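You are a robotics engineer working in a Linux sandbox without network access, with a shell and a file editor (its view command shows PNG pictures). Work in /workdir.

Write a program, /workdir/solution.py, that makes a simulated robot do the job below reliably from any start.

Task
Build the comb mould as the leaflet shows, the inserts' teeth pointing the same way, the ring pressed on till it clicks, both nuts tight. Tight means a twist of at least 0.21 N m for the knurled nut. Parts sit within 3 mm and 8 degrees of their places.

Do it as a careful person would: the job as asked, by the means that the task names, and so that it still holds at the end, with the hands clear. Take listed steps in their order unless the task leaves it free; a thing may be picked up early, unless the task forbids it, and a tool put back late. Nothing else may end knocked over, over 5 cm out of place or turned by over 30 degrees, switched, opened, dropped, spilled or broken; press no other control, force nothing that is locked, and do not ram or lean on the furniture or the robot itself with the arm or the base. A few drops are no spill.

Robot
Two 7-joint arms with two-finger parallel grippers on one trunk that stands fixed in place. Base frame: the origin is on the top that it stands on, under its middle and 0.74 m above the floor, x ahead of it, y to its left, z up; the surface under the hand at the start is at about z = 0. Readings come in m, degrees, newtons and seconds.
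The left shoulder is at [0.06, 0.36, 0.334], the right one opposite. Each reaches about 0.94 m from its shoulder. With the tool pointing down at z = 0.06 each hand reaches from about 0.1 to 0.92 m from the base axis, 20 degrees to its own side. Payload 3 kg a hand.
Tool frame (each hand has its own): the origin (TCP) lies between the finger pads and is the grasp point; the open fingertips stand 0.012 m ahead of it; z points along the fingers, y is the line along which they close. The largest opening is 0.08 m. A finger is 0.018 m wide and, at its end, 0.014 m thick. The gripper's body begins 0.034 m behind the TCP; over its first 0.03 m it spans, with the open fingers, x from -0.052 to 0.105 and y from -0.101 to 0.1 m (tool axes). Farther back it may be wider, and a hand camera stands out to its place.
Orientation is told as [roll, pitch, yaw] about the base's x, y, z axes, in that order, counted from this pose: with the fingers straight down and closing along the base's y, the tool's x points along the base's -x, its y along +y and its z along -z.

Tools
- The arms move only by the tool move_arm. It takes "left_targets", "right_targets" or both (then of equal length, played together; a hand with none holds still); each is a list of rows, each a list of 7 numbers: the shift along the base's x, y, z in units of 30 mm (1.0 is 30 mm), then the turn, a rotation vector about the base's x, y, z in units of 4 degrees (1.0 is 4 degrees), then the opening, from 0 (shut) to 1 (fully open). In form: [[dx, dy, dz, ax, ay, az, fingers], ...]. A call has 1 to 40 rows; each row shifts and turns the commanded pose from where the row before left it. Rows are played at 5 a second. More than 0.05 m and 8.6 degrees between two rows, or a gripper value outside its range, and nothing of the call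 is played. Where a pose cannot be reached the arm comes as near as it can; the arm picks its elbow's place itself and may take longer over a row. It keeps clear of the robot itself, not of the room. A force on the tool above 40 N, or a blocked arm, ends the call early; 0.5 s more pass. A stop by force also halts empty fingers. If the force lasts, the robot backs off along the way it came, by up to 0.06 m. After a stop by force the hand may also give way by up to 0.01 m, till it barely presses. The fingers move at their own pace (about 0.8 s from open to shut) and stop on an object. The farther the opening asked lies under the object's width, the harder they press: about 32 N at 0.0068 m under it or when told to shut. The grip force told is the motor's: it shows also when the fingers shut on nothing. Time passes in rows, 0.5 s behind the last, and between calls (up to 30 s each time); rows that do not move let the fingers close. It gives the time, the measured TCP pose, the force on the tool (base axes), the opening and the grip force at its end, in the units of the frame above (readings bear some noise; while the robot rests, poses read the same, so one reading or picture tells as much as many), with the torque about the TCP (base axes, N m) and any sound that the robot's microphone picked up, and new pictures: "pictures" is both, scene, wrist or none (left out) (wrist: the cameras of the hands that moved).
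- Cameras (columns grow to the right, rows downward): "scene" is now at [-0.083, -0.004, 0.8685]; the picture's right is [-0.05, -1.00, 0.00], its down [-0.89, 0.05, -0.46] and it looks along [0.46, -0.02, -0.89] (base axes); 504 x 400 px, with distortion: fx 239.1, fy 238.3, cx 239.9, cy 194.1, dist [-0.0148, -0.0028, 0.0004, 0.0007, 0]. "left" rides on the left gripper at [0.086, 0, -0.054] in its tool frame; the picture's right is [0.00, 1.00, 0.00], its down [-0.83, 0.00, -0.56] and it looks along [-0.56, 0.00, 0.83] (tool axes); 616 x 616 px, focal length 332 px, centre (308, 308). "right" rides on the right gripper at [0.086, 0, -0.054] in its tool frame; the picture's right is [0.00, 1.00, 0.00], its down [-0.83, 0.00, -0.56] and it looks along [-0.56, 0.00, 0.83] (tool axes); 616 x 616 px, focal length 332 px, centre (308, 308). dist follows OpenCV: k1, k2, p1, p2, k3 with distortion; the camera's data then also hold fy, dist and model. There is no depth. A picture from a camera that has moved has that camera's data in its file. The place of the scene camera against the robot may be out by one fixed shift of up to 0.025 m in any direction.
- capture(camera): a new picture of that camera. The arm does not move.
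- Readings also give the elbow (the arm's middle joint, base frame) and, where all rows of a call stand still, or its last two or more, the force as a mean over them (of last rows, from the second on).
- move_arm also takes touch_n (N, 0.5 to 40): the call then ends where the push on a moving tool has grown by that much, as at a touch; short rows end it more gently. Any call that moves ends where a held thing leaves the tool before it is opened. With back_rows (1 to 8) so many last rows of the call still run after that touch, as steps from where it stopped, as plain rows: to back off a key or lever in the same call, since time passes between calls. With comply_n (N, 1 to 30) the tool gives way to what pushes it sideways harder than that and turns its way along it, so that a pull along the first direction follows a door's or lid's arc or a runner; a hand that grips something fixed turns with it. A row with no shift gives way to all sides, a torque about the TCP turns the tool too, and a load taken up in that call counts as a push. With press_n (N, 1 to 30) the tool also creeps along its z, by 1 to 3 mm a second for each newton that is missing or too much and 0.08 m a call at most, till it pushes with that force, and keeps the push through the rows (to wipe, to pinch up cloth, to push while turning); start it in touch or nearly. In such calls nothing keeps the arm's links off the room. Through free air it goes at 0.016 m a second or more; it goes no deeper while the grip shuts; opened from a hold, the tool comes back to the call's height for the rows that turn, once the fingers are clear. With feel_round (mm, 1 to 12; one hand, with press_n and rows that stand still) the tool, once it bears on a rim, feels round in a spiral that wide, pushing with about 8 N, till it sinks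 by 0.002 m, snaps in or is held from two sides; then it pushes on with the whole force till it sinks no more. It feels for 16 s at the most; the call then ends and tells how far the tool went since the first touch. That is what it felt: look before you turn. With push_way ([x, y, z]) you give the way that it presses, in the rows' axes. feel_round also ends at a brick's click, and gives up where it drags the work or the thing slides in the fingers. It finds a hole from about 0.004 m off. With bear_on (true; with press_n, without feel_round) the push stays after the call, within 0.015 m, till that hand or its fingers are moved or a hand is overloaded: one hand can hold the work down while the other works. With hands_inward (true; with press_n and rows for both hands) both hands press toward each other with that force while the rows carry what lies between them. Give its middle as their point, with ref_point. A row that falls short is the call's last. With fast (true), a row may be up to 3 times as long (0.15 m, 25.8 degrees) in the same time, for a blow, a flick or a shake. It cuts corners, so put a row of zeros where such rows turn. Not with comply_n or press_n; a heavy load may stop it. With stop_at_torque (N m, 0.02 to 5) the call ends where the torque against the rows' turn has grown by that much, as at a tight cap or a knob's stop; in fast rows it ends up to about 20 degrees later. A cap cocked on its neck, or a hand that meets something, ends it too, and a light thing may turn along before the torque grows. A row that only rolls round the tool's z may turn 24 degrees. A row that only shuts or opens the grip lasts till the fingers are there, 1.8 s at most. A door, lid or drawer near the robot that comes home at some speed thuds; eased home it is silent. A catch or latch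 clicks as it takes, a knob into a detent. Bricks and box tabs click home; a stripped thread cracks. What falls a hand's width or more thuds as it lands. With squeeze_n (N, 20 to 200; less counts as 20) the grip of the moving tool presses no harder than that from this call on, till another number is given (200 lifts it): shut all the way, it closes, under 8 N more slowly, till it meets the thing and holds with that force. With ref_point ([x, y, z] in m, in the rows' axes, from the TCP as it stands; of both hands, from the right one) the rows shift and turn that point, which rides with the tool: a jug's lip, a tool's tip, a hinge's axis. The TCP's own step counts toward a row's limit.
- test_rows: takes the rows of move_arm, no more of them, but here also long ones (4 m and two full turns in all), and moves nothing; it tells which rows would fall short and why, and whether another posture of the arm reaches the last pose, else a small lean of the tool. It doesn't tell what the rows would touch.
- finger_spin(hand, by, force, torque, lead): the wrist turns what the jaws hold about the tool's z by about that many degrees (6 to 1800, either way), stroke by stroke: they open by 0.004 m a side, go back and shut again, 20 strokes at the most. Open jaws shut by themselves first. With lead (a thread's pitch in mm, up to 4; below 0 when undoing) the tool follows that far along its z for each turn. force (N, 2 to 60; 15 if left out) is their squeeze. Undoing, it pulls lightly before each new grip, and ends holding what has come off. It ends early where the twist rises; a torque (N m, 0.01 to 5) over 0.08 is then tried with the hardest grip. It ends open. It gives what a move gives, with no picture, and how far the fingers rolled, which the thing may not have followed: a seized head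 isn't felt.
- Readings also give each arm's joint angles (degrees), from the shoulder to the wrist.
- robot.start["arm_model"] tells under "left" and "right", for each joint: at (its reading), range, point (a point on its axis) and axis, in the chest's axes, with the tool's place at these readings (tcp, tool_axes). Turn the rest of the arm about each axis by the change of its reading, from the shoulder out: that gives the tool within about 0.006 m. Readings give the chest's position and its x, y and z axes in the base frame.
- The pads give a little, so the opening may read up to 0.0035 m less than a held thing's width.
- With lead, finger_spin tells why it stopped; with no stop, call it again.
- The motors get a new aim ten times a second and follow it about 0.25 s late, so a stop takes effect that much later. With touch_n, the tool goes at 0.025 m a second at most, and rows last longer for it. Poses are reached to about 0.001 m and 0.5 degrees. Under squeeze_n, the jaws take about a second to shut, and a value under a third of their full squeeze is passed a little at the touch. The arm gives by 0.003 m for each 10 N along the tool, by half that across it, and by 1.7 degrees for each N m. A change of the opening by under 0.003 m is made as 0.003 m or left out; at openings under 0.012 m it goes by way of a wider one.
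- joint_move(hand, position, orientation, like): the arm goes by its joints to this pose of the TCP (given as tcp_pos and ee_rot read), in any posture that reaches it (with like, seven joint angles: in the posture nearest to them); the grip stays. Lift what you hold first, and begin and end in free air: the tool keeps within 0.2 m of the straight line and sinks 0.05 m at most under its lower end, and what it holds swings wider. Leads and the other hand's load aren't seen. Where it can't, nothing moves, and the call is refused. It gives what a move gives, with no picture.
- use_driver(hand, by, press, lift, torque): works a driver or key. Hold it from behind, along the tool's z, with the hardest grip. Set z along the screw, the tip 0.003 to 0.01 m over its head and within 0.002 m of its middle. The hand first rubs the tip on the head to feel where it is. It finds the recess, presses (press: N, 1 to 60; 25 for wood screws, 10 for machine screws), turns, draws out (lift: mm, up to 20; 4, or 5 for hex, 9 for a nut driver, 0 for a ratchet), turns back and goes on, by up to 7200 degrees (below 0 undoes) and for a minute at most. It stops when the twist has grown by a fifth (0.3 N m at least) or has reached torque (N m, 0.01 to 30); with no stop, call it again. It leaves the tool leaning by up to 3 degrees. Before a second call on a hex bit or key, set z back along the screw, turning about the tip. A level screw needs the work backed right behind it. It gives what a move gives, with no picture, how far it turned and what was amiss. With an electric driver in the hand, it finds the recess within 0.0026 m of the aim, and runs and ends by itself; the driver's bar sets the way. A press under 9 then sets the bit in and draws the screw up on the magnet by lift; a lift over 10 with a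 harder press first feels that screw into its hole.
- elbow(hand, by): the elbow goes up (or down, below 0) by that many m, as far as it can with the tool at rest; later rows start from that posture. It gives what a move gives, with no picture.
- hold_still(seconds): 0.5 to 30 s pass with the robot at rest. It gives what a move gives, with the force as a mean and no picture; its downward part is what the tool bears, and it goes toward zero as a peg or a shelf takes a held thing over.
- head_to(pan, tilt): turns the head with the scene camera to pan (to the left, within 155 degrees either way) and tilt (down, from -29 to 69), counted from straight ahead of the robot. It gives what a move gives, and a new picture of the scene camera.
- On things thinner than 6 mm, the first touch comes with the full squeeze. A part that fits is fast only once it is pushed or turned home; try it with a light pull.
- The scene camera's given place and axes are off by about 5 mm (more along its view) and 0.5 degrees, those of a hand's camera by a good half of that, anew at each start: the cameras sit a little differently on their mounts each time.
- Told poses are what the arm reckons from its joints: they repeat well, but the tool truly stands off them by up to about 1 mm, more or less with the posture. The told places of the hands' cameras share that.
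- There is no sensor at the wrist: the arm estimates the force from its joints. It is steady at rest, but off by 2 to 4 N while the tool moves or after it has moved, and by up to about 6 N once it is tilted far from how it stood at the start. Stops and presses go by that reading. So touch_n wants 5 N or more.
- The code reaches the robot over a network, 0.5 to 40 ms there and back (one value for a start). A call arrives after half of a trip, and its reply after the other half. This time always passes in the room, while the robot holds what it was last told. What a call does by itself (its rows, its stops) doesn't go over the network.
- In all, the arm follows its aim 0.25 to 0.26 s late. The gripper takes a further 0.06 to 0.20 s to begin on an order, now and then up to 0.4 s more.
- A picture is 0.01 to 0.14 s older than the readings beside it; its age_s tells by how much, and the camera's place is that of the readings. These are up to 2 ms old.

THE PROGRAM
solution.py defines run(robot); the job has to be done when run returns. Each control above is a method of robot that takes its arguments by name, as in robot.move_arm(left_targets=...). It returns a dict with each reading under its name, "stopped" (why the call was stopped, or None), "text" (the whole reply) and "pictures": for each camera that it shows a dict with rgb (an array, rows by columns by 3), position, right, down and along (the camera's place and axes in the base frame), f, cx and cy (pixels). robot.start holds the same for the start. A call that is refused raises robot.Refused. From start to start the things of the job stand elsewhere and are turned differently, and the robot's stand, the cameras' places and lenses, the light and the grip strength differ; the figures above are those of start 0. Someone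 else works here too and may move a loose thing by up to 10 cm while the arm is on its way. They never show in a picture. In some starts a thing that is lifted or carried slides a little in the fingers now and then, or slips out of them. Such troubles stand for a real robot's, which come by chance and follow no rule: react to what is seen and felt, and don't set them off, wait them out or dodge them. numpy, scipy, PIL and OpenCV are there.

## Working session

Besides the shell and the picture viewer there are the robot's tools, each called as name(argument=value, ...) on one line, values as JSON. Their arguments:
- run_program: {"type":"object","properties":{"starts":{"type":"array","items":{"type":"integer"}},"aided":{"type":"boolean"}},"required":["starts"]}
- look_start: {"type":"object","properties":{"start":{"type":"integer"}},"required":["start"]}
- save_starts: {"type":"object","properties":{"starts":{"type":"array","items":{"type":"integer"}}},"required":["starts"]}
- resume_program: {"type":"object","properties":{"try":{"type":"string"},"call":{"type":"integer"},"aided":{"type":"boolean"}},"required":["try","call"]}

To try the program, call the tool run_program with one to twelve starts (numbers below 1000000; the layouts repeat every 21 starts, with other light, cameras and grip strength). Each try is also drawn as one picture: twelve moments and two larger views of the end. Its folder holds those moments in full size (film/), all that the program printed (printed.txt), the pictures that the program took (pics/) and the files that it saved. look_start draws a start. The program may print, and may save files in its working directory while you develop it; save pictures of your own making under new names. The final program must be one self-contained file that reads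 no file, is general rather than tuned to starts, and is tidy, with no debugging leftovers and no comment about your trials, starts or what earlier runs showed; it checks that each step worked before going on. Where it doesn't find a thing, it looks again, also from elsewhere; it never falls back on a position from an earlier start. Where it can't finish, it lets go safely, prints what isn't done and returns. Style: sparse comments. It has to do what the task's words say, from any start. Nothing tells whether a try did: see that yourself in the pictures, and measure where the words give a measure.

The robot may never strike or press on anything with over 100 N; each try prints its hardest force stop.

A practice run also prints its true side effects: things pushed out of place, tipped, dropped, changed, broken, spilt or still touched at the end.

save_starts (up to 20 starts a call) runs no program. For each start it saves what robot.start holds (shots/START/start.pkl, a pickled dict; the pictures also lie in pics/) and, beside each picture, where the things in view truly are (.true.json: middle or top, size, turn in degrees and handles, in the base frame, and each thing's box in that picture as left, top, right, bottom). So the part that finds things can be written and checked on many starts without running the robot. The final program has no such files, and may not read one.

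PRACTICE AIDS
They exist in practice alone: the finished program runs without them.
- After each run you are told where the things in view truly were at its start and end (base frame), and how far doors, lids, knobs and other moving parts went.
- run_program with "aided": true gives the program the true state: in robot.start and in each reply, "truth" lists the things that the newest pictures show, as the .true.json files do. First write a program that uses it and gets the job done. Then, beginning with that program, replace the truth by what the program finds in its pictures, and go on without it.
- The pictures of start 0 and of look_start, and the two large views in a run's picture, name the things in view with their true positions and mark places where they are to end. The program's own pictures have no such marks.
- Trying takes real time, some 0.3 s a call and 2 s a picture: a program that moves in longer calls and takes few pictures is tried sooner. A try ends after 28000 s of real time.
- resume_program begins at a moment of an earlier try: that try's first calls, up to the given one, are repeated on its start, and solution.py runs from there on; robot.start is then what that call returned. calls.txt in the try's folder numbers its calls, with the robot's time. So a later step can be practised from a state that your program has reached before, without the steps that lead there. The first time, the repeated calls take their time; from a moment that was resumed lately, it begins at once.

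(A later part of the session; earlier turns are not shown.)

```bash
cd /workdir && cat src/a_geom.py src/b_shapes.py
```

```text
"""Builds the comb mould: finds the parts with the cameras and stacks them in the leaflet's order."""
import copy
import heapq
import itertools
from collections import namedtuple

import cv2
import numpy as np
from scipy import fft, ndimage
from scipy.spatial.transform import Rotation

MM = 1e-3
HANDS = ("left", "right")
DOWN = np.diag([-1.0, 1.0, -1.0, 1.0])


# ---------------------------------------------------------------- geometry

def shift(x=0.0, y=0.0, z=0.0):
    T = np.eye(4)
    T[:3, 3] = x, y, z
    return T


def turn(x=0.0, y=0.0, z=0.0):
    T = np.eye(4)
    T[:3, :3] = Rotation.from_rotvec([x, y, z], degrees=True).as_matrix()
    return T


def planar(x, y, yaw=0.0, z=0.0):
    return shift(x, y, z) @ turn(z=yaw)


def nudge(v):
    """The pose change for three shifts (m) and a rotation vector (rad)."""
    return shift(*v[:3]) @ turn(*np.degrees(v[3:6]))


def inv(T):
    return np.linalg.inv(T)


def apply(T, points):
    return points @ np.swapaxes(T[..., :3, :3], -1, -2) + T[..., None, :3, 3]


def yaw_of(T):
    return np.degrees(np.arctan2(T[1, 0], T[0, 0]))


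def tilt_of(T):
    return np.degrees(np.arccos(min(1.0, abs(T[2, 2]))))


def rotvec_of(T):
    return Rotation.from_matrix(T[..., :3, :3]).as_rotvec()


def flat(T, z=0.0):
    return planar(T[0, 3], T[1, 3], yaw_of(T), z)


def gap(A, B):
    return float(np.hypot(*(A[:2, 3] - B[:2, 3])))


def wrap(angle, period=360.0):
    return (angle + period / 2) % period - period / 2


def unit(v):
    return v / (np.linalg.norm(v, axis=-1, keepdims=True) + 1e-12)


def grid(*axes):
    return np.stack(np.meshgrid(*axes, indexing="ij"), -1).reshape(-1, len(axes))


def span(a, b, step):
    return np.linspace(a, b, int(np.ceil(np.linalg.norm(np.subtract(b, a)) / step)) + 1)


# ---------------------------------------------------------------- shapes

class Shape:
    """Edges to match in pictures and boxes that take up room; sizes are given in mm."""

    def __init__(self, length, width, height, period=180.0, step=1.5):
        self.size = np.array([length, width, height]) * MM
        self.period, self.step = period, step
        self.round = period == 0
        self.rows = np.zeros((0, 11))
        self.boxes = np.zeros((0, 6))
        self.grooves = None

    def edge(self, points, tangents, facing=(0, 0, 1), radius=0.0, weight=1.0):
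        columns = (points * MM, tangents, facing, [radius * MM], [weight])
        rows = [np.broadcast_to(c, (len(points), np.shape(c)[-1])) for c in columns]
        self.rows = np.vstack([self.rows, np.hstack(rows)])
        return self

    def line(self, a, b, **how):
        return self.edge(span(a, b, self.step), unit(np.subtract(b, a)), **how)

    def frame(self, length, width, z, foot=False, corner=3, weight=1.0, at=0):
        for n, reach, half in (((1, 0, 0), length, width), ((0, 1, 0), width, length)):
            for out in (np.array(n), -np.array(n)):
                middle, side = out * reach / 2 + (at, 0, z), np.cross((0, 0, 1), out) * (half / 2 - corner)
                self.line(middle - side, middle + side, facing=out if foot else (0, 0, 1), weight=weight)
        return self

    def circle(self, diameter, z, at=((0, 0),), foot=False, weight=1.0):
        a = np.linspace(0, 2 * np.pi, max(16, int(np.pi * diameter / min(self.step, 1.0))), endpoint=False)
        out = np.column_stack([np.cos(a), np.sin(a), 0 * a])
        for x, y in at:
            self.edge(out * diameter / 2 + (x, y, z), np.cross((0, 0, 1), out),
                      facing=out if foot else (0, 0, 1), weight=weight)
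        return self

    def face(self):
        """The edges of the widest upper face."""
        rows = self.rows[self.rows[:, 8] == 1]
        return rows[np.abs(rows[:, 2] - rows[0, 2]) < 0.6 * MM]

    def box(self, length, width, low, high, at=((0, 0),)):
        for x, y in at:
            box = np.array([x, y, (low + high) / 2, length / 2, width / 2, (high - low) / 2])
            self.boxes = np.vstack([self.boxes, box * MM])
        return self

    def slab(self, length, width, height):
        self.box(length, width, 0, height).frame(length, width, height)
        return self.frame(length, width, 0, foot=True, weight=0.3)

    def rod(self, diameter, low, high, at=((0, 0),), weight=1.0):
        for (x, y), side in itertools.product(at, (-1, 1)):
            self.line((x, y, low + 1), (x, y, high - 1.5), facing=(0, 0, 0),
                      radius=side * diameter / 2, weight=weight)
        return self.box(diameter, diameter, low, high, at)

    def drum(self, diameter, height, weight=1.0):
        return self.rod(diameter, 0, height, weight=weight).circle(diameter, 0, foot=True, weight=0.5 * weight)


def pair(x, y=0):
    return (-x, -y), (x, y)


INSERT_FACE = grid(np.arange(-23.5, 24, 0.7), np.arange(-17.5, 18, 1.4), [14]) * MM


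def comb_insert(side, teeth):
    """Half of the comb: the teeth point along -y and the spine is closed towards side * x."""
    s = Shape(50, 38, 14, period=360, step=1.0).slab(49.8, 38, 14)
    s.line((side * 17, 14.5, 14), (-side * 23, 14.5, 14)).line((side * 21, 7, 14), (side * 21, 11, 14))
    for x, width in teeth:
        for e in (-1, 1):
            s.edge(span((x + e * width / 2, 4, 14), (x + e * width / 3, -14, 14), 3), (0, 1, 0), weight=0.3)
    x, y, _ = INSERT_FACE.T / MM
    in_tooth = np.any([np.abs(x - middle) < width / 2 for middle, width in teeth], 0) & (y > -15) & (y < 6)
    s.grooves = in_tooth | ((np.abs(y - 10.3) < 4.2) & (side * x < 21))
    return s


STUD, RETURN_PIN, EJECTOR_PIN = 66, 38, 16
SHAPES = {
    "base": Shape(190, 90, 97, step=2.0).box(190, 90, 0, 15).frame(189.2, 89.2, 15, corner=5)
    .rod(7.8, 15, 97, pair(STUD)).circle(5.8, 97, pair(STUD)).circle(4, 25, pair(0, 15))
    .circle(3, 23, pair(STUD, 19) + pair(STUD, -19)).box(5, 35, 15, 23, pair(STUD) + ((0, 0),)),
    "spacer": Shape(24, 56, 32).slab(24, 56, 32).circle(9.2, 32).circle(6.1, 32, pair(0, 19)),
    "ejector": Shape(100, 50, 48).slab(100, 50, 10).circle(6.8, 10, pair(0, 15)).circle(6, 39, pair(RETURN_PIN))
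    .rod(7.9, 10, 39, pair(RETURN_PIN), 0.5).rod(4.8, 10, 48, pair(EJECTOR_PIN), 0.5),
    "spring": Shape(16, 16, 22, 0).rod(15.5, 0, 22, weight=0.5).circle(15.3, 1.4, foot=True, weight=0.3)
    .circle(15.6, 20.5).circle(9.4, 20.5),
    "cavity": Shape(160, 56, 16, step=2.0).slab(160, 56, 16).frame(101, 38.8, 16, corner=1)
    .circle(8.8, 16, pair(STUD)).circle(9.4, 10, pair(RETURN_PIN)).circle(6.2, 10, pair(EJECTOR_PIN)),
    "brass": comb_insert(-1, [(-12.5 + 6.96 * i, 2.8) for i in range(6)]),
    "copper": comb_insert(1, [(-22.45 + 3.61 * i, 1.4) for i in range(12)]),
    "bush": Shape(16, 16, 14, 0).drum(15.9, 14).circle(13.8, 14).circle(8.8, 14),
    "top": Shape(160, 56, 20, step=2.0).slab(160, 56, 20).circle(16.8, 20, pair(STUD)).circle(12.8, 20),
    "sprue": Shape(22, 22, 23, 0).rod(22, 9, 18).box(13, 13, 0, 23).circle(21.5, 17.7).circle(13.8, 23)
    .circle(22, 9, foot=True, weight=0.5).circle(2.6, 21, weight=0.5),
    "ring": Shape(42, 42, 12, 0).drum(42, 12).circle(41, 11.8).circle(15.4, 12),
    "nut": Shape(30, 30, 16, 0).rod(29.6, 5, 16).box(20, 20, 0, 5).circle(29.6, 4.8, foot=True, weight=0.5)
    .circle(29.7, 16).circle(8.5, 16),
    "stand": Shape(36, 36, 14, 90).slab(36, 36, 14).circle(14, 14),
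}


def leaflet_point(u, v):
    """A place on the leaflet's face in mm: u to the right of its middle, v up from its foot."""
    return np.array([u, -93 + 0.472 * v, 3 + 0.882 * v])


def leaflet_shape():
    s = Shape(420, 193, 265, period=360, step=10)
    for left, right, low, high in ((-210, 210, 0, 297), (48, 193, 11, 82)):
        corners = [leaflet_point(*c) for c in ((left, low), (right, low), (right, high), (left, high))]
        for a, b in zip(corners, np.roll(corners, 1, 0)):
            s.line(a, b, facing=(0, -0.882, 0.472))
    for v in range(0, 297, 33):
        _, y, z = leaflet_point(0, v + 33)
        s.box(420, 93 - y, z - 29, z, [(0, (93 + y) / 2 + 2)])
    return s


def tape_shape():
    s = Shape(792, 292, 0, step=8)
    for x, less in itertools.product((-252, 252), (0, 24)):
        s.frame(288 - less, 292 - less, 0, corner=12, at=x)
    return s


def fingers_shape():
    """The edges of the open fingers that their own camera sees, in the tool frame."""
    s = Shape(18, 120, 40, period=360, step=1.0)
    ends = (((9, 49.1, -4), (9, 49.1, 9)), ((9, 54.1, -4), (9, 54.1, 9)), ((9, 41, 10.1), (9, 53, 10.1)),
            ((9, 48.6, -6), (9, 57, -19)), ((9, 56, -6), (9, 61, -13.2)), ((8, 48, -5.2), (-8, 48, -5.2)))
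    for side, line in itertools.product((-1, 1), ends):
        s.line(*np.multiply(line, (1, side, 1)) - (0, 0, 0.8), facing=(1, 0, 0))
    return s
```

```bash
cd /workdir && cat src/c_vision.py src/d_find.py
```

```text
# ---------------------------------------------------------------- pictures

class Thing:
    def __init__(self, kind, pose, shape=None):
        self.kind, self.pose, self.shape = kind, pose, shape or SHAPES[kind]
        self.seated = False

    def blocks(self):
        return [(self.pose @ shift(*b[:3]), b[3:]) for b in self.shape.boxes]


class Eye:
    """How a camera truly sits against its told place."""

    def __init__(self):
        self.error, self.sighted = np.zeros(6), np.zeros(6)

    def sight(self, views):
        self.error[:3] -= finger_offset(views) @ views[0].mount[:3, :3]
        self.sighted = self.error.copy()


class View:
    def __init__(self, picture, eye, mount=None, opening=0.08):
        self.eye, self.mount = eye, mount
        self.told = np.eye(4)
        axes = np.array([picture[k] for k in ("right", "down", "along")]).T
        self.told[:3, :3] = Rotation.from_matrix(axes).as_matrix()
        self.told[:3, 3] = picture["position"]
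        self.focal = np.array([picture["f"], picture.get("fy", picture["f"])])
        self.middle = np.array([picture["cx"], picture["cy"]]) - 0.5
        self.radial = picture.get("dist", [0, 0])[:2]
        self.rgb = np.ascontiguousarray(picture["rgb"], np.uint8)
        self.tool = None if mount is None else self.told @ inv(mount)
        self.blind = [] if mount is None else [(self.tool @ T, half) for T, half in hand_boxes(opening)[:5]]
        self.cached_field = None

    @property
    def pose(self):
        return self.told @ nudge(self.eye.error)

    def project(self, points):
        pose = self.pose
        c = (points - pose[:3, 3]) @ pose[:3, :3]
        uv = c[..., :2] / np.maximum(c[..., 2:], 1e-3)
        r2 = np.minimum((uv ** 2).sum(-1, keepdims=True), 3.0)
        return uv * (1 + self.radial[0] * r2 + self.radial[1] * r2 ** 2) * self.focal + self.middle

    def inside(self, uv, border=5):
        return ((uv > border) & (uv < np.array(self.rgb.shape[1::-1]) - 1 - border)).all(-1)

    def sample(self, uv, image=None):
        image = self.rgb.astype(np.float32) if image is None else image
        flat_uv = np.clip(uv.reshape(-1, 2), -9, 9999).astype(np.float32)
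        count = len(flat_uv)
        padded = np.resize(flat_uv, (count // 1024 + 1, 1024, 2))
        out = cv2.remap(image, padded, None, cv2.INTER_LINEAR)
        return out.reshape(padded.size // 2, -1)[:count].reshape(*uv.shape[:-1], -1)

    def sees(self, points, blocks=()):
        """Which points lie in the picture with neither the hand nor a block before them."""
        seen = self.inside(self.project(points))
        camera = self.pose[:3, 3]
        for T, half in [*self.blind, *blocks]:
            a, b = (points[seen] - T[:3, 3]) @ T[:3, :3], (camera - T[:3, 3]) @ T[:3, :3]
            with np.errstate(all="ignore"):
                t0, t1 = (-half - a) / (b - a), (half - a) / (b - a)
            enter, leave = np.minimum(t0, t1).max(1), np.maximum(t0, t1).min(1)
            seen[seen] = ~((enter < leave) & (leave > 0.01) & (enter < 1))
        return seen

    @property
    def field(self):
        if self.cached_field is None:
            self.cached_field = direction_field(self.rgb, 1.0)
        return self.cached_field


def direction_field(image, blur):
    """Edge direction as a doubled-angle vector that is about 1 long on any clear edge."""
    level = cv2.GaussianBlur(np.log(image.astype(np.float32) + 20), (0, 0), 0.7)
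    gu, gv = (cv2.Sobel(level, cv2.CV_32F, *d, scale=1 / 8) for d in ((1, 0), (0, 1)))
    tensor = np.dstack([(gu * gu - gv * gv).sum(2), 2 * (gu * gv).sum(2), (gu * gu + gv * gv).sum(2)])
    tensor = cv2.GaussianBlur(tensor, (0, 0), blur)
    around = cv2.GaussianBlur(tensor[..., 2], (0, 0), 3 * blur)
    return tensor[..., :2] / (0.75 * tensor[..., 2] + 0.5 * around + 0.035 ** 2)[..., None]


def outline(view, thing, others=()):
    """The thing's edge points that the view can show: places and tangents in its own frame, weights."""
    rows = thing.shape.rows
    to_camera = unit(apply(inv(thing.pose), view.pose[None, :3, 3]) - rows[:, :3])
    points = rows[:, :3] + rows[:, 9:10] * unit(np.cross(rows[:, 3:6], to_camera))
    facing = (rows[:, 6:9] * to_camera).sum(1)
    seen = np.where(rows[:, 6:9].any(1), facing > 0.12, np.abs(to_camera[:, 2]) < 0.97)
    blocks = [b for o in others if o is not thing and gap(o.pose, thing.pose) < 0.4 for b in o.blocks()]
    seen[seen] = view.sees(apply(thing.pose, points[seen]), blocks)
    low = seen & (rows[:, 9] == 0) & (rows[:, 2] < thing.shape.size[2] - MM)
    if not thing.shape.round:
        seen[low] = view.sees(apply(thing.pose, points[low]), thing.blocks()[1:])
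    return points[seen], rows[seen, 3:6], rows[seen, 10]


def image_edges(view, pose, points, tangents):
    uv = view.project(apply(pose, points))
    along = unit(view.project(apply(pose, points + tangents * 1e-4)) - uv)
    return uv, np.stack([-along[..., 1], along[..., 0]], -1)


def edge_scores(views, thing, poses, others=(), most=120):
    """How well the pictures' edge directions agree with the thing at each of the poses."""
    total, weights = np.zeros(len(poses)), 1e-9
    for view in views:
        points, tangents, weight = outline(view, thing, others)
        if len(points) < 8:
            continue
        pick = np.linspace(0, len(points) - 1, min(most, len(points))).astype(int)
        for start in range(0, len(poses), 2000):
            uv, n = image_edges(view, poses[start:start + 2000], points[pick], tangents[pick])
            f = view.sample(uv, view.field)
            match = f[..., 0] * (n[..., 0] ** 2 - n[..., 1] ** 2) + f[..., 1] * 2 * n[..., 0] * n[..., 1]
            total[start:start + 2000] += match @ weight[pick] * len(points) / len(pick)
        weights += weight.sum()
    return total / weights


def pose_grid(pose, reach, step, swing=0.0, turn_step=1.0):
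    offsets = np.arange(-round(reach / step), round(reach / step) + 1) * step
    turns = np.arange(-round(swing / turn_step), round(swing / turn_step) + 1) * turn_step
    return placed(pose, grid(offsets, offsets, turns))


def placed(frame, xy_yaw):
    T = np.tile(np.eye(4), (len(xy_yaw), 1, 1))
    T[:, :2, 3] = xy_yaw[:, :2]
    T[:, :3, :3] = Rotation.from_euler("z", xy_yaw[:, 2:], degrees=True).as_matrix()
    return frame @ T


def search(views, thing, reach, swing=0.0, others=()):
    """Moves the thing in its own plane to where it matches best."""
    distance = min(np.linalg.norm(v.pose[:3, 3] - thing.pose[:3, 3]) / v.focal[0] for v in views)
    step = max(2 * distance, reach / 15)
    turn_step = np.degrees(2 * step / np.hypot(*thing.shape.size[:2]))
    poses = pose_grid(thing.pose, reach, step, 0 if thing.shape.round else swing, turn_step)
    scores = edge_scores(views, thing, poses, others)
    thing.pose = poses[scores.argmax()]
    return scores.max()


def find_edges(view, uv, normal, reach):
    """Offset along each normal to the nearest strong edge, its strength and which side is brighter."""
    s = np.arange(-reach - 2, reach + 2.1, 0.5)
    across = np.array([-1.2, 0, 1.2])[:, None, None, None] * (normal[:, ::-1] * (1, -1))[:, None]
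    profile = view.sample(uv[:, None] + s[:, None] * normal[:, None] + across).mean(0)
    slope = 2 * ndimage.gaussian_filter1d(profile, 1.2, axis=1, order=1)
    strength = np.linalg.norm(slope, axis=2)
    peak = (strength[:, 1:-1] > strength[:, :-2]) & (strength[:, 1:-1] >= strength[:, 2:]) & (abs(s[1:-1]) <= reach)
    k = (peak * np.sqrt(strength[:, 1:-1]) * np.exp(-(s[1:-1] / reach) ** 2)).argmax(1) + 1
    i = np.arange(len(uv))
    a, b, c = strength[i, k - 1], strength[i, k], strength[i, k + 1]
    offset = s[k] + 0.25 * (a - c) / np.minimum(a - 2 * b + c, -1e-6) * peak[i, k - 1]
    clear = peak[i, k - 1] * b / np.sqrt(profile[i, k].mean(1) + 20)
    return offset, clear, np.sign(slope[i, k].sum(1))


def sigma(xy, z, tilt, yaw):
    return np.array([xy * MM, xy * MM, z * MM, *np.radians([tilt, tilt, yaw])])


ON_BENCH = sigma(20, 0.4, 0.1, 10)
EYE_SIGMA = sigma(0.3, 0.3, 0.3, 0.3)


def fit(views, things, others=(), spread=ON_BENCH, eyes=(), reaches=(4, 3, 2, 2, 1.5, 1.5), anchors=None):
    """Fits the poses, and the given eyes, to the pictures' edges; gives each thing's share of matched edge."""
    anchors = anchors or [t.pose.copy() for t in things]
    count = 6 * (len(things) + len(eyes))
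    for reach in reaches:
        H, g, tally = np.zeros((count, count)), np.zeros(count), np.zeros((len(things), 2))
        for (k, thing), view in itertools.product(enumerate(things), views):
            points, tangents, weight = outline(view, thing, others)
            if len(points) < 8:
                continue
            uv, normal = image_edges(view, thing.pose, points, tangents)
            offset, clear, bright = find_edges(view, uv, normal, reach)
            good = clear ** 2 / (clear ** 2 + 0.4 ** 2)
            tally[k] += (weight * good) @ np.exp(-offset ** 2 / 2), weight.sum()
            to_camera = inv(view.pose) @ thing.pose
            c = apply(to_camera, points)
            pull = np.column_stack([normal, -(normal * c[:, :2]).sum(1) / c[:, 2]]) * view.focal[0] / c[:, 2:]
            own = pull @ to_camera[:3, :3]
            J, columns = [own, np.cross(points, own)], list(range(6 * k, 6 * k + 6))
            if view.eye in eyes:
                J += [-pull, -np.cross(c, pull)]
                columns += list(6 * (len(things) + eyes.index(view.eye)) + np.arange(6))
            J = np.hstack(J)
            w = weight * good / (1 + (offset / (0.4 * reach)) ** 2) ** 2
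            # Glare shifts all edges of a thing towards their dark side; that shift is solved for and dropped.
            glare = np.column_stack([J, offset]).T @ (w * bright)
            norm = w.sum() + 4
            H[np.ix_(columns, columns)] += J.T @ (J * w[:, None]) - np.outer(glare[:-1], glare[:-1]) / norm
            g[columns] += J.T @ (w * offset) - glare[:-1] * glare[-1] / norm
        off = [inv(a) @ t.pose for a, t in zip(anchors, things)]
        off = np.concatenate([np.r_[D[:3, 3], rotvec_of(D)] for D in off] + [e.error - e.sighted for e in eyes])
        stiff = np.concatenate([spread] * len(things) + [EYE_SIGMA] * len(eyes)) ** -2
        steps = np.linalg.solve(H + np.diag(stiff), g - stiff * off).reshape(-1, 6)
        for thing, step in zip(things, steps):
            thing.pose = thing.pose @ nudge(step)
        for eye, step in zip(eyes, steps[len(things):]):
            eye.error = eye.error + step
    return tally[:, 0] / (tally[:, 1] + 5)


# ---------------------------------------------------------------- finding things

FOUND = 0.5


def plane(xs, ys, z):
    return np.dstack([*np.meshgrid(xs, ys, indexing="ij"), np.full((len(xs), len(ys)), z)])


def find_bench(view):
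    """The frame between the two taped squares; its y runs towards the wall or away from it."""
    step = 4 * MM
    xs, ys = np.arange(-0.3, 1.3, step), np.arange(-0.8, 0.9, step)
    rgb = view.sample(view.project(plane(xs, ys, 0.0)))
    yellow = (rgb[..., :2].min(2) - rgb[..., 2]) / (rgb.mean(2) + 30)
    tape = np.clip(yellow - cv2.medianBlur(yellow, 5), -0.1, 0.25)
    tape = cv2.GaussianBlur(tape, (0, 0), 0.8)
    side = Shape(0, 0, 0, step=8).frame(280, 280, 0).rows[:, :3]
    lines = np.vstack([side + (x, 0, 0) for x in (-0.252, 0.252)])
    best = (-1, None)
    for yaw in np.arange(0, 180, 0.75):
        kernel = np.zeros((221, 221), np.float32)
        kernel[tuple((apply(turn(z=yaw), lines)[:, :2] / step + 110.5).astype(int).T)] = 1 / len(lines)
        scores = cv2.filter2D(tape, -1, kernel, borderType=cv2.BORDER_CONSTANT)
        i, j = np.unravel_index(scores.argmax(), scores.shape)
        best = max(best, (scores[i, j], planar(xs[i], ys[j], yaw)), key=lambda b: b[0])
    return best


def find_leaflet(view, bench):
    """Match, the leaflet, and the bench frame turned so that its y runs towards the wall."""
    found = []
    for frame in (bench, bench @ turn(z=180)):
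        leaflet = Thing("leaflet", frame @ shift(0, 0.27), leaflet_shape())
        places = grid(np.arange(-0.4, 0.4, 0.006), np.arange(0.15, 0.36, 0.006), np.arange(-15, 16, 1.5))
        poses = placed(frame, places)
        in_sight = view.inside(view.project(apply(poses, leaflet.shape.rows[::8, :3]))).mean(1)
        share = len(outline(view, leaflet)[0]) / len(leaflet.shape.rows)
        scores = edge_scores([view], leaflet, poses, most=90) * np.minimum(in_sight, share)
        leaflet.pose = poses[scores.argmax()]
        found.append((scores.max(), leaflet, frame))
    return max(found, key=lambda f: f[0])


def finger_offset(views):
    """Where a hand's open fingers show, against where they should, in the tool frame."""
    mean = copy.copy(views[0])
    mean.rgb = np.mean([v.rgb for v in views], 0).astype(np.uint8)
    mean.told, mean.blind, mean.cached_field = mean.mount, [], None
    fingers = Thing("fingers", np.eye(4), fingers_shape())
    for reach, step in ((12, 1.0), (1.2, 0.15)):
        offsets = grid(*[span(-reach, reach, step) * MM] * 3)
        poses = np.tile(fingers.pose, (len(offsets), 1, 1))
        poses[:, :3, 3] += offsets
        fingers.pose = poses[edge_scores([mean], fingers, poses, most=70).argmax()]
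    return fingers.pose[:3, 3]


def level_field(views, xs, ys, z, blocks):
    """The views' mean edge direction on a level plane, as complex numbers."""
    points, total, count = plane(xs, ys, z), 0, 0.7
    for view in views:
        coarse = points[::8, ::8].reshape(-1, 3)
        seen = view.sees(coarse, blocks) & (unit(view.pose[:3, 3] - coarse)[:, 2] > 0.5)
        seen = ndimage.binary_erosion(seen.reshape(points[::8, ::8].shape[:2]), border_value=1)
        weight = np.kron(seen, np.ones((8, 8), np.float32))[:len(xs), :len(ys)]
        field = np.zeros(weight.shape, np.complex64)
        for part in ndimage.find_objects(weight.astype(int)):
            f = direction_field(view.sample(view.project(points[part])), 1.0)
            field[part] = -f[..., 0] + 1j * f[..., 1]
        total, count = total + field * weight, count + weight
    return total / count


def likely_poses(views, shape, low, high, blocks, most):
    """Where between the corners low and high the shape's upper face shows best."""
    face, step = shape.face(), (1 if shape.round else 2) * MM
    half = int(np.hypot(*shape.size[:2]) / 2 / step) + 2
    xs, ys = (np.arange(a - half * step, b + half * step, step) for a, b in zip(low, high))
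    size = [fft.next_fast_len(len(a)) for a in (xs, ys)]
    spectrum = fft.fft2(level_field(views, xs, ys, face[0, 2], blocks).astype(np.complex64), size)
    best, best_yaw = np.full(size, -1.0), np.zeros(size)
    for yaw in np.arange(0, shape.period or 1, 80 / half):
        places, tangents = apply(turn(z=yaw), face[:, :3]), apply(turn(z=yaw), face[:, 3:6])
        kernel = np.zeros(size, np.complex64)
        np.add.at(kernel, tuple(np.round(places[:, :2] / step).astype(int).T),
                  -(tangents[:, 0] + 1j * tangents[:, 1]) ** 2 * face[:, 10] / face[:, 10].sum())
        scores = fft.ifft2(spectrum * fft.fft2(kernel).conj()).real
        best_yaw[scores > best], best = yaw, np.maximum(best, scores)
    best = best[half:len(xs) - half, half:len(ys) - half]
    i, j = np.nonzero((best == ndimage.maximum_filter(best, half)) & (best > 0.1))
    order = np.argsort(-best[i, j])[:most]
    i, j = i[order] + half, j[order] + half
    return placed(np.eye(4), np.column_stack([xs[i], ys[j], best_yaw[i, j]]))


def best_views(views, thing, others, most=5):
    worth = [len(outline(v, thing, others)[0]) * (v.pose[2, 3] - thing.pose[2, 3])
             / np.linalg.norm(v.pose[:3, 3] - thing.pose[:3, 3]) ** 2 for v in views]
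    return [views[k] for k in np.argsort(worth)[::-1][:most] if worth[k] > 0.3 * max(worth)]


def groove_match(views, kind, pose):
    """How well the dark marks on an insert's face agree with this kind's grooves."""
    points, scores = apply(pose, INSERT_FACE), []
    for view in views:
        seen = view.sees(points)
        if seen.mean() > 0.6:
            light = np.log(view.sample(view.project(points[seen])).sum(1) + 30 + 1e-3 * points[seen, 0])
            scores.append(-np.corrcoef(light, SHAPES[kind].grooves[seen])[0, 1])
    return np.mean(scores or [0.0])


def read_insert(views, pose):
    return max(itertools.product(("brass", "copper"), (pose, pose @ turn(z=180))),
               key=lambda guess: groove_match(views, *guess))


def overlap(a, b):
    """Does the middle of one lie on the other?"""
    return any((np.abs((inv(s.pose) @ t.pose)[:2, 3]) < s.shape.size[:2] / 2 + 0.3 * t.shape.size[:2].min()).all()
               for s, t in ((a, b), (b, a)))


def confirm(views, thing, others, **how):
    """Fits the thing and rates the result; what is truly there gets more than FOUND."""
    match = fit(views, [thing], others, **how)[0]
    return (match + edge_scores(views, thing, thing.pose[None], others)[0]) / 2


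def recognise(views, kind, low, high, others, count=1):
    """The things of this kind that stand between the corners low and high, apart from the others."""
    screens = [b for o in others if o.kind == "leaflet" for b in o.blocks()]
    found = []
    for pose in likely_poses(views, SHAPES[kind], low, high, screens, count + 9):
        thing = Thing(kind, pose)
        near = [] if any(overlap(thing, o) for o in others) else best_views(views, thing, others)
        if near and thing.shape.grooves is not None:
            fit(near, [thing], others, reaches=(4, 3, 2))
            seen_as, thing.pose = read_insert(near, thing.pose)
            near = near if seen_as == kind else []
        if near:
            found.append((confirm(near, thing, others), thing))
    return [thing for rating, thing in sorted(found, key=lambda f: -f[0])[:count] if rating > FOUND]
```

```bash
cd /workdir && cat src/e_arm.py src/f_cell.py
```

```text
# ---------------------------------------------------------------- the robot's own shape

def hand_boxes(opening):
    """Pads, knuckles, palm, rear box, camera and its bracket, as (pose, half sizes) in the tool frame."""
    y = opening / 2 / MM
    boxes = [((0, s * (y + 7.2), 3), (9, 7.2, 9), 0) for s in (-1, 1)]
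    boxes += [((0, s * (y + 15), -21), (11, 12, 15), 0) for s in (-1, 1)]
    boxes += [((0, 0, -74), (24, 102, 39), 0), ((-36, 0, -64), (16, 17, 18), 0),
              ((94, 0, -68), (14, 16, 14), -34), ((56, 0, -86), (30, 10, 6), -21)]
    return [(shift(*np.multiply(c, MM)) @ turn(y=pitch), np.multiply(half, MM)) for c, half, pitch in boxes]


def box_distance(T, half, points):
    """From boxes at the poses T (B, 4, 4) to the points (N, 3)."""
    d = np.abs((points - T[:, None, :3, 3]) @ T[:, :3, :3]) - half
    return np.linalg.norm(np.maximum(d, 0), axis=2) + np.minimum(d.max(2), 0)


def segment_distance(a, b, points):
    ab, ap = (b - a)[:, None], points - a[:, None]
    t = np.clip((ap * ab).sum(2) / ((ab * ab).sum(2) + 1e-12), 0, 1)
    return np.linalg.norm(ap - t[..., None] * ab, axis=2)


def beads(a, b, radius, step=None):
    points = span(a, b, step or 0.7 * radius)
    return np.column_stack([points, np.full(len(points), radius)])


def box_beads(T, half, step):
    """Points on the top and the sides of a box, as spheres of no size."""
    points = grid(*(span(-h, h, step) for h in half))
    shell = (np.abs(points[:, :2]) > half[:2] - 1e-6).any(1) | (points[:, 2] > half[2] - 1e-6)
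    return np.column_stack([apply(T, points[shell]), np.zeros(shell.sum())])


def thing_beads(thing):
    shape = thing.shape
    if thing.kind == "leaflet":
        points = shape.rows[:, :3]
    elif shape.round:
        rim = Shape(0, 0, 0).circle(shape.size[0] / MM, 0).rows[::5, :3]
        points = np.vstack([rim * k + (0, 0, shape.size[2] * h) for k, h in ((1, 0.3), (1, 1), (0.4, 1))])
    else:
        return np.vstack([box_beads(T, half, 0.008) for T, half in thing.blocks()])
    return np.column_stack([apply(thing.pose, points), np.zeros(len(points))])


POST = np.vstack([beads((0, 0, 0), (0, 0, 0.07), 0.056), beads((-0.06, 0, 0.11), (0.065, 0, 0.11), 0.035),
                  beads((0.02, 0, 0.1), (-0.2, 0, 0.87), 0.035), [[-0.12, 0, 0.88, 0.1]]])
# Convex solids as rows (outward normal, offset): wall, window frame and sill on the bench; the leaflet on its stand.
WALLS = [[(0, -1, 0, 0.5)], [(0, -1, 0, 0.465), (-1, 0, 0, -0.37)], [(0, -1, 0, 0.395), (-1, 0, 0, -0.37), (0, 0, 1, -0.19)]]
EASEL = [(0, -0.882, 0.472, -0.0835), (1, 0, 0, -0.21), (-1, 0, 0, -0.21), (0, 1, 0, -0.097), (0, 0, 1, -0.266)]
CORNERS = grid(*[(-1, 1)] * 3)
PARK = np.radians([0, -40, 0, 115, 0, 105, 0])


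class Chain:
    """One arm's kinematics, for many postures at once; angles in radians."""

    def __init__(self, model, chest):
        self.at = np.radians(model["at"])
        self.low, self.high = (np.radians(model["range"]) + np.radians([4, -4])).T
        self.low[3] = np.radians(33)
        frames = []
        for point, axis in zip(model["point"], unit(np.array(model["axis"]))):
            x = unit(np.cross(axis, np.eye(3)[np.abs(axis).argmin()]))
            frames.append(shift(*point))
            frames[-1][:3, :3] = np.column_stack([x, np.cross(axis, x), axis])
        frames.append(shift(*model["tcp"]))
        frames[-1][:3, :3] = Rotation.from_matrix(np.transpose(model["tool_axes"])).as_matrix()
        self.links = [chest @ frames[0]] + [inv(a) @ b for a, b in zip(frames, frames[1:])]
        self.shoulder, self.sense = self.links[0][:3, 3], np.sign(self.links[0][2, 2])
        x, y, _ = self.shoulder
        self.pedestal = np.vstack([beads((x, y, 0), (x, y, 0.13), 0.079), beads((x, y, 0.15), (x, y, 0.3), 0.072)]
                                  + [beads((x - 0.01, y + s, 0.01), (x - 0.12, y + s, 0.03), 0.06) for s in (-0.04, 0.04)])

    def frames(self, q):
        angle = np.atleast_2d(q) - self.at
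        spin = np.tile(np.eye(4), (len(angle), 7, 1, 1))
        spin[..., 0, 0] = spin[..., 1, 1] = np.cos(angle)
        spin[..., 1, 0], spin[..., 0, 1] = np.sin(angle), -np.sin(angle)
        T, out = np.eye(4), []
        for j in range(7):
            T = T @ self.links[j] @ spin[:, j]
            out.append(T)
        return np.stack(out + [T @ self.links[7]], 1)

    def tool(self, q):
        return self.frames(q)[:, 7]

    def solve(self, goals, seed=None):
        """Postures for the tool poses, with the elbow upright or as in the seed, and which of them are valid."""
        if seed is None:
            away = goals[:, :2, 3] - self.shoulder[:2]
            heading = np.arctan2(away[:, 1], away[:, 0])
            yaw = np.arctan2(-goals[:, 0, 1], goals[:, 1, 1])
            q = np.tile(np.radians([0, 20, 0, 125, 0, 35, 0]), (len(goals), 1))
            q[:, 0], q[:, 6] = self.sense * heading, self.sense * (heading - yaw)
        else:
            q = np.array(np.broadcast_to(seed, (len(goals), 7)))
        swivel = q[:, 2].copy()
        for i in range(26):
            F = self.frames(q)
            error = np.hstack([goals[:, :3, 3] - F[:, 7, :3, 3],
                               0.3 * rotvec_of(goals[:, :3, :3] @ F[:, 7, :3, :3].transpose(0, 2, 1))])
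            axes = F[:, :7, :3, 2]
            J = np.concatenate([np.cross(axes, F[:, 7:, :3, 3] - F[:, :7, :3, 3]), 0.3 * axes], 2)
            hold = np.array([0, 0, 4e-3, 0, 3e-4, 0, 0]) * (i < 18)
            wish = np.zeros_like(q)
            wish[:, 2], wish[:, 4] = swivel - q[:, 2], -q[:, 4]
            step = np.linalg.solve(J @ J.transpose(0, 2, 1) + np.diag(hold + 2e-4),
                                   J @ error[..., None] + (hold * wish)[..., None])[..., 0]
            q += step / np.maximum(1, np.abs(step).max(1, keepdims=True) / 0.4)
            q[:, :6] = np.clip(q[:, :6], self.low[:6], self.high[:6])
        if seed is None:
            middle = (self.low[6] + self.high[6]) / 2
            q[:, 6] = middle + wrap(q[:, 6] - middle, 2 * np.pi)
        return q, (np.linalg.norm(error, axis=1) < 1e-3) & (q[:, 6] > self.low[6]) & (q[:, 6] < self.high[6])

    @staticmethod
    def capsules(F):
        """Ends and radius of: shoulder, upper arm, elbow, forearm, wrist."""
        shoulder, upper, elbow, wrist, tool = (F[:, j, :3, 3] for j in (1, 2, 3, 5, 7))
        a2, a4, a5, a6, z = (F[:, j, :3, 2] for j in (1, 3, 4, 5, 7))
        back = a5 * np.sign(((elbow - wrist) * a5).sum(1, keepdims=True))
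        return [(shoulder - 0.06 * a2, shoulder + 0.06 * a2, 0.068), (shoulder, upper, 0.06), (upper, elbow, 0.06),
                (elbow - 0.05 * a4, elbow + 0.05 * a4, 0.06), (wrist + 0.36 * back, wrist, 0.058),
                *[(wrist + 0.2 * back + s * 0.03 * a6, wrist + s * 0.07 * a6, 0.05) for s in (-1, 1)],
                (wrist, tool - 0.207 * z, 0.055), (tool - 0.155 * z, tool - 0.25 * z, 0.05),
                (tool - 0.14 * z, tool - 0.14 * z - 0.045 * (F[:, 7, :3, 0] + F[:, 7, :3, 1]), 0.028)]

    def beads(self, q):
        F = self.frames(q)
        parts = [beads(a[0], b[0], r) for a, b, r in self.capsules(F)]
        hand = [(-0.085, 0.085, 0, -0.07, 0.045), (-0.045, 0.045, 0, -0.01, 0.03), (0, 0, 0.09, -0.07, 0.03)]
        parts += [beads(*apply(F[0, 7], np.array([[x, y0, z], [x, y1, z]])), r) for y0, y1, x, z, r in hand]
        return np.vstack([self.pedestal, *parts])


class Space:
    """What one arm has to keep clear of."""

    def __init__(self, chain, solids, cloud, floor):
        self.chain, self.solids, self.cloud, self.floor = chain, solids, cloud, floor

    def near(self, places, radius, cloud):
        low, high = places.min(0) - radius - 0.06, places.max(0) + radius + 0.06
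        return cloud[((cloud[:, :3] + cloud[:, 3:] > low) & (cloud[:, :3] - cloud[:, 3:] < high)).all(1)]

    def from_solids(self, points):
        return np.min([(points @ planes[:, :3].T + planes[:, 3]).max(-1) for planes in self.solids], (0, -1))

    def hand_room(self, tools, boxes, floor=True):
        """Least distance, up to 0.06 m, from the boxes that ride with the tool to anything."""
        room = np.full(len(tools), 0.06)
        everything = np.vstack([self.cloud, self.chain.pedestal])
        for local, half in boxes:
            T = tools @ local
            corners = apply(T, CORNERS * half)
            room = np.minimum(room, self.from_solids(corners))
            if floor:
                room = np.minimum(room, corners[..., 2].min(1) - self.floor)
            cloud = self.near(corners.reshape(-1, 3), 0, everything)
            if len(cloud):
                room = np.minimum(room, (box_distance(T, half, cloud[:, :3]) - cloud[:, 3]).min(1))
        return room

    def link_room(self, F):
        room = np.full(len(F), 0.06)
        for k, (a, b, radius) in list(enumerate(self.chain.capsules(F)))[2:]:
            ends = np.stack([a, b], 1)
            room = np.minimum(room, self.from_solids(ends) - radius)
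            cloud = np.vstack([self.cloud, self.chain.pedestal]) if k > 6 else self.cloud
            cloud = self.near(ends.reshape(-1, 3), radius, cloud)
            if len(cloud):
                room = np.minimum(room, (segment_distance(a, b, cloud[:, :3]) - cloud[:, 3]).min(1) - radius)
        return room

    def room(self, q, boxes):
        F = self.chain.frames(q)
        return np.concatenate([np.minimum(self.hand_room(f[:, 7], boxes), self.link_room(f))
                               for f in np.split(F, range(24, len(F), 24))])

    def edge_free(self, a, b, boxes, margin, ends):
        """Is the straight way between two postures clear? Close to the route's ends it may be as tight as they are."""
        q = np.linspace(a, b, int(np.abs(b - a) @ (0.6, 0.6, 0.3, 0.4, 0.2, 0.2, 0.12) / 0.02) + 3)
        need = np.full(len(q), margin)
        for end, room in ends:
            need = np.minimum(need, room - 0.002 + 0.04 * np.maximum(np.abs(q - end).max(1) - 0.05, 0))
        return bool((self.room(q, boxes) >= need).all())

    def route(self, start, goal, boxes, margin, low=False):
        """Postures that lead from start to goal, found in a lazily checked road map."""
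        chain = self.chain
        ends = list(zip((start, goal), self.room(np.array([start, goal]), boxes)))
        if self.edge_free(start, goal, boxes, margin, ends):
            return [goal]
        rng = np.random.default_rng(0)
        for scatter in (0.0, 0.1, 0.25):
            t, rise, sideways = grid(np.linspace(0, 1, 5), (0.03, 0.06, 0.1, 0.16, 0.24, 0.34), (0, 1)).T
            seeds = start + t[:, None] * (goal - start)
            poses = chain.tool(seeds)
            inward = unit(np.array([0.45, 0.0]) - poses[:, :2, 3])
            poses[:, :2, 3] += sideways[:, None] * (0.08 * inward + scatter * rng.normal(size=inward.shape))
            poses[:, 2, 3] += rise
            nodes, valid = chain.solve(poses, seeds)
            nodes = nodes[valid]
            nodes = np.vstack([start, goal, nodes[self.room(nodes, boxes) > margin]]) if len(nodes) else [start, goal]
            way = self.cheapest(np.array(nodes), lambda a, b: self.edge_free(a, b, boxes, margin, ends), low)
            if way:
                return way
        return None

    def cheapest(self, nodes, free, low):
        height = self.chain.tool(nodes)[:, 2, 3]
        cost = np.linalg.norm((nodes[:, None] - nodes) * (1, 1, 1, 1, 0.5, 0.5, 0.3), axis=2) + 0.15
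        cost *= 1 + 6 * low * (height[:, None] + height)
        reached, queue = {}, [(0.0, 0.0, 0, 0)]
        for _ in range(400):
            while queue and queue[0][2] in reached:
                heapq.heappop(queue)
            if not queue:
                return None
            _, so_far, node, before = heapq.heappop(queue)
            if node and not free(nodes[before], nodes[node]):
                continue
            reached[node] = reached[before] + [nodes[node]] if node else []
            if node == 1:
                return reached[1]
            for k in set(range(len(nodes))) - set(reached):
                total = so_far + cost[node, k]
                heapq.heappush(queue, (total + 1.5 * cost[k, 1] * (k != 1), total, k, node))
        return None


# ---------------------------------------------------------------- moving

PARTS = {"base": 1, "top": 1, "cavity": 1, "ejector": 1, "spacer": 2, "brass": 1, "copper": 1, "stand": 1,
         "ring": 1, "nut": 2, "spring": 2, "bush": 2, "sprue": 1}


class Trouble(Exception):
    """Something went wrong that a fresh look and a new attempt may put right."""


class Arm:
    def __init__(self, cell, name):
        self.cell, self.name, start = cell, name, cell.robot.start
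        chest = shift(*start["chest position"])
        chest[:3, :3] = np.transpose(start["chest axes"])
        self.chain = Chain(start["arm_model"][name], chest)
        self.eye, self.fingers, self.load, self.grip, self.parked = Eye(), 0.08, None, None, False
        self.bias = np.eye(4)
        self.read(start)
        self.mount = inv(self.tool) @ View(start["pictures"][name], self.eye).told

    def read(self, reply):
        self.tool = shift(*reply[f"{self.name}_tcp_pos"])
        self.tool[:3, :3] = Rotation.from_euler("xyz", reply[f"{self.name}_ee_rot"], degrees=True).as_matrix()
        self.tool = self.tool @ DOWN @ self.bias
        self.q = np.radians(reply[f"{self.name}_joint angles"])
        self.opening = reply[f"{self.name}_opening"]
        self.force = np.array(reply[f"{self.name}_force"])

    def boxes(self, fingers=None):
        held = [(self.grip @ shift(*b[:3]), b[3:]) for b in self.load.shape.boxes] if self.load else []
        return hand_boxes(max(self.opening, self.fingers) if fingers is None else fingers) + held

    def rows(self, rows, **how):
        rows = [[*map(float, row), self.fingers / 0.08] for row in rows]
        for i in range(0, len(rows), 40):
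            reply = self.cell.call("move_arm", **{f"{self.name}_targets": rows[i:i + 40]}, **how)
            if reply["stopped"]:
                break
        return reply

    def move(self, *goals, pace=0.02, **how):
        """Straight lines from the measured pose through the goals; pace is the longest row."""
        rows, self.parked = [], False
        for a, b in zip((self.tool, *goals), goals):
            step, swing = b[:3, 3] - a[:3, 3], np.degrees(rotvec_of(b @ inv(a)))
            count = int(max(np.linalg.norm(step) / pace, np.linalg.norm(swing) / 6)) + 1
            rows += [np.r_[step / 0.03, swing / 4] / count] * count
        return self.rows(rows, **how)

    def set_fingers(self, opening):
        if opening != self.fingers:
            self.fingers = opening
            self.rows(np.zeros((3, 6)))

    def swing(self, q):
        pose = self.chain.tool(q)[0]
        angles = Rotation.from_matrix((pose @ DOWN)[:3, :3]).as_euler("xyz", degrees=True)
        self.parked = False
        return self.cell.call("joint_move", hand=self.name, position=pose[:3, 3].tolist(),
                              orientation=angles.tolist(), like=np.degrees(q).tolist())

    def travel(self, q):
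        space = self.cell.space(self)
        way = space.route(self.q, q, self.boxes(), 0.015, low=bool(self.load))
        if way is None:
            raise Trouble(f"no free way for the {self.name} arm")
        for posture in way:
            stopped = self.swing(posture)["stopped"]
            if stopped:
                raise Trouble(stopped)

    def park(self):
        if self.parked:
            return
        postures = np.radians([(swing, -lean, 0, 115, 0, 65 + lean, swing)
                               for lean in (40, 55) for swing in (0, -15, 15, -30, 30)])
        room = self.cell.space(self).room(postures, self.boxes())
        self.travel(postures[np.minimum(room, 0.04).argmax()])
        self.parked = True

    def look(self):
        self.cell.call("hold_still", seconds=0.5)
        picture = self.cell.robot.capture(camera=self.name)["pictures"][self.name]
        view = View(picture, self.eye, self.mount, self.opening)
        if self.load:
            self.load.pose = view.tool @ self.grip
            view.blind += self.load.blocks()
        self.bias, self.tool = self.bias @ inv(self.tool) @ view.tool, view.tool
        return view


class Cell:
    """The robot and what it knows of the bench."""

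    def __init__(self, robot):
        self.robot, self.things, self.tape, self.leaflet = robot, [], None, None
        self.arms = [Arm(self, name) for name in HANDS]
        self.surveyed = False

    def call(self, control, **arguments):
        try:
            reply = getattr(self.robot, control)(**arguments)
        except self.robot.Refused as refusal:
            raise Trouble(f"{control} was refused: {refusal}") from refusal
        for arm in self.arms:
            arm.read(reply)
        return reply

    def other(self, arm):
        return self.arms[1 - self.arms.index(arm)]

    def space(self, arm, but=(), other_parked=False):
        other = self.other(arm)
        cloud = [POST, other.chain.beads(PARK if other_parked else other.q), thing_beads(self.leaflet)]
        cloud += [thing_beads(t) for t in self.things if t is not arm.load and t not in but]
        solids = [planes @ inv(self.tape.pose) for planes in WALLS] + [EASEL @ inv(self.leaflet.pose)]
        return Space(arm.chain, solids, np.vstack(cloud), 0.0 if self.surveyed else 0.11)

    def scene_view(self):
        return View(self.robot.capture(camera="scene")["pictures"]["scene"], Eye())

    def find_room(self, scene, views):
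        """Finds bench and leaflet in the scene picture and corrects them by the hands' views."""
        match, self.leaflet, bench = find_leaflet(scene, find_bench(scene)[1])
        self.tape = Thing("tape", bench, tape_shape())
        search(views, self.tape, 0.04, 2, [self.leaflet])
        self.leaflet.pose = self.tape.pose @ inv(bench) @ self.leaflet.pose
        search(views, self.leaflet, 0.03, 3)
        fit(views, [self.tape, self.leaflet], [self.leaflet])
        return match > 0.4

    def viewpoints(self, spots, height, sides=3):
        """For each arm, postures from which the spots are seen from several sides."""
        low, high = spots.min(0) - height, spots.max(0) + height
        places = grid(span(low[0], high[0], height / 3), span(low[1], high[1], height / 3), np.arange(0, 360, 60))
        poses = placed(shift(z=height), places) @ DOWN
        cameras = poses @ self.arms[0].mount
        rays = (spots - cameras[:, None, :3, 3]) @ poses[:, :3, :3]
        slope = rays[..., :2] / rays[..., 2:]
        cover = (np.abs(slope[..., 0] + 0.36) < 0.44) & (np.abs(slope[..., 1]) < 0.62)
        away = cameras[:, None, :2, 3] - spots[:, :2]
        side = (np.arctan2(away[..., 1], away[..., 0]) / np.pi * 2 % 4).astype(int) % 4
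        options = []
        for arm in self.arms:
            reach = np.linalg.norm(poses[:, :2, 3] - arm.chain.shoulder[:2], axis=1)
            own_side = poses[:, 1, 3] * np.sign(arm.chain.shoulder[1]) > -0.12
            ks = np.flatnonzero(cover.any(1) & own_side & (poses[:, 0, 3] > 0.16) & (reach > 0.3) & (reach < 0.8))
            q, valid = arm.chain.solve(poses[ks])
            space = self.space(arm, other_parked=True)
            options += [(k, arm, space, posture, 1 - 0.3 * reach[k]) for k, posture in zip(ks[valid], q[valid])]
        ks, ease = np.array([o[0] for o in options], int), np.array([o[4] for o in options])
        worth, index, plan = np.ones((len(spots), 4)), np.arange(len(spots)), {arm: [] for arm in self.arms}
        while len(ks):
            gain = (cover[ks] * worth[index, side[ks]]).sum(1) * ease
            k, arm, space, posture, _ = options[gain.argmax()]
            if gain.max() < 0.3 ** (sides - 1) * min(len(spots), 30):
                break
            ease[gain.argmax()] = 0
            if space.room(posture, hand_boxes(0.08))[0] > 0.035:
                plan[arm].append(posture)
                worth[cover[k]] *= 0.3
                worth[index[cover[k]], side[k, cover[k]]] *= 0.3
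        return plan

    def tour(self, spots, height, sides=3):
        views = []
        for arm, postures in self.viewpoints(spots, height, sides).items():
            if postures:
                self.other(arm).park()
                arm.set_fingers(0.08)
            while postures:
                nearest = np.argmin([np.abs((q - arm.q) * (1, 1, 1, 1, 1, 1, 0.4)).max() for q in postures])
                try:
                    arm.travel(postures.pop(nearest))
                    views.append(arm.look())
                except Trouble as trouble:
                    print("a view is left out:", trouble)
        return views

    def bench_spots(self):
        spots = apply(self.tape.pose, grid(span(-0.55, 0.55, 0.04), span(-0.38, 0.34, 0.04), [0.0]))
        reach = np.min([np.linalg.norm(spots[:, :2] - arm.chain.shoulder[:2], axis=1) for arm in self.arms], 0)
        free = self.space(self.arms[0]).from_solids(spots[:, None]) > 0.01
        return spots[free & (spots[:, 0] > 0.02) & (reach > 0.11) & (reach < 0.93)]

    def obstacles(self):
        return [t for t in self.things if all(t is not arm.load for arm in self.arms)] + [self.leaflet]

    def first(self, kind):
        return next(thing for thing in self.things if thing.kind == kind)

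    def survey(self):
        """Looks the bench over, calibrates the hand cameras and finds the parts."""
        pictures = self.robot.start["pictures"]
        first = [View(pictures[arm.name], arm.eye, arm.mount) for arm in self.arms]
        for view in first:
            view.eye.sight([view])
        self.find_room(View(pictures["scene"], Eye()), first)
        spots = self.bench_spots()
        views = first + self.tour(spots, 0.24)
        eyes = [arm.eye for arm in self.arms]
        for eye in eyes:
            eye.sight([v for v in views if v.eye is eye])
        fit(views, [self.tape, self.leaflet], [self.leaflet], eyes=eyes)
        for kind, count in PARTS.items():
            self.things += recognise(views, kind, spots.min(0)[:2], spots.max(0)[:2], self.obstacles(), count)
        for thing in self.things:
            thing.pose = flat(thing.pose)
        fit(views, self.things + [self.tape], self.obstacles(), eyes=eyes)
        for arm in self.arms:
            arm.mount = shift(*-finger_offset([v for v in views if v.eye is arm.eye])) @ arm.mount
        self.surveyed = True
```

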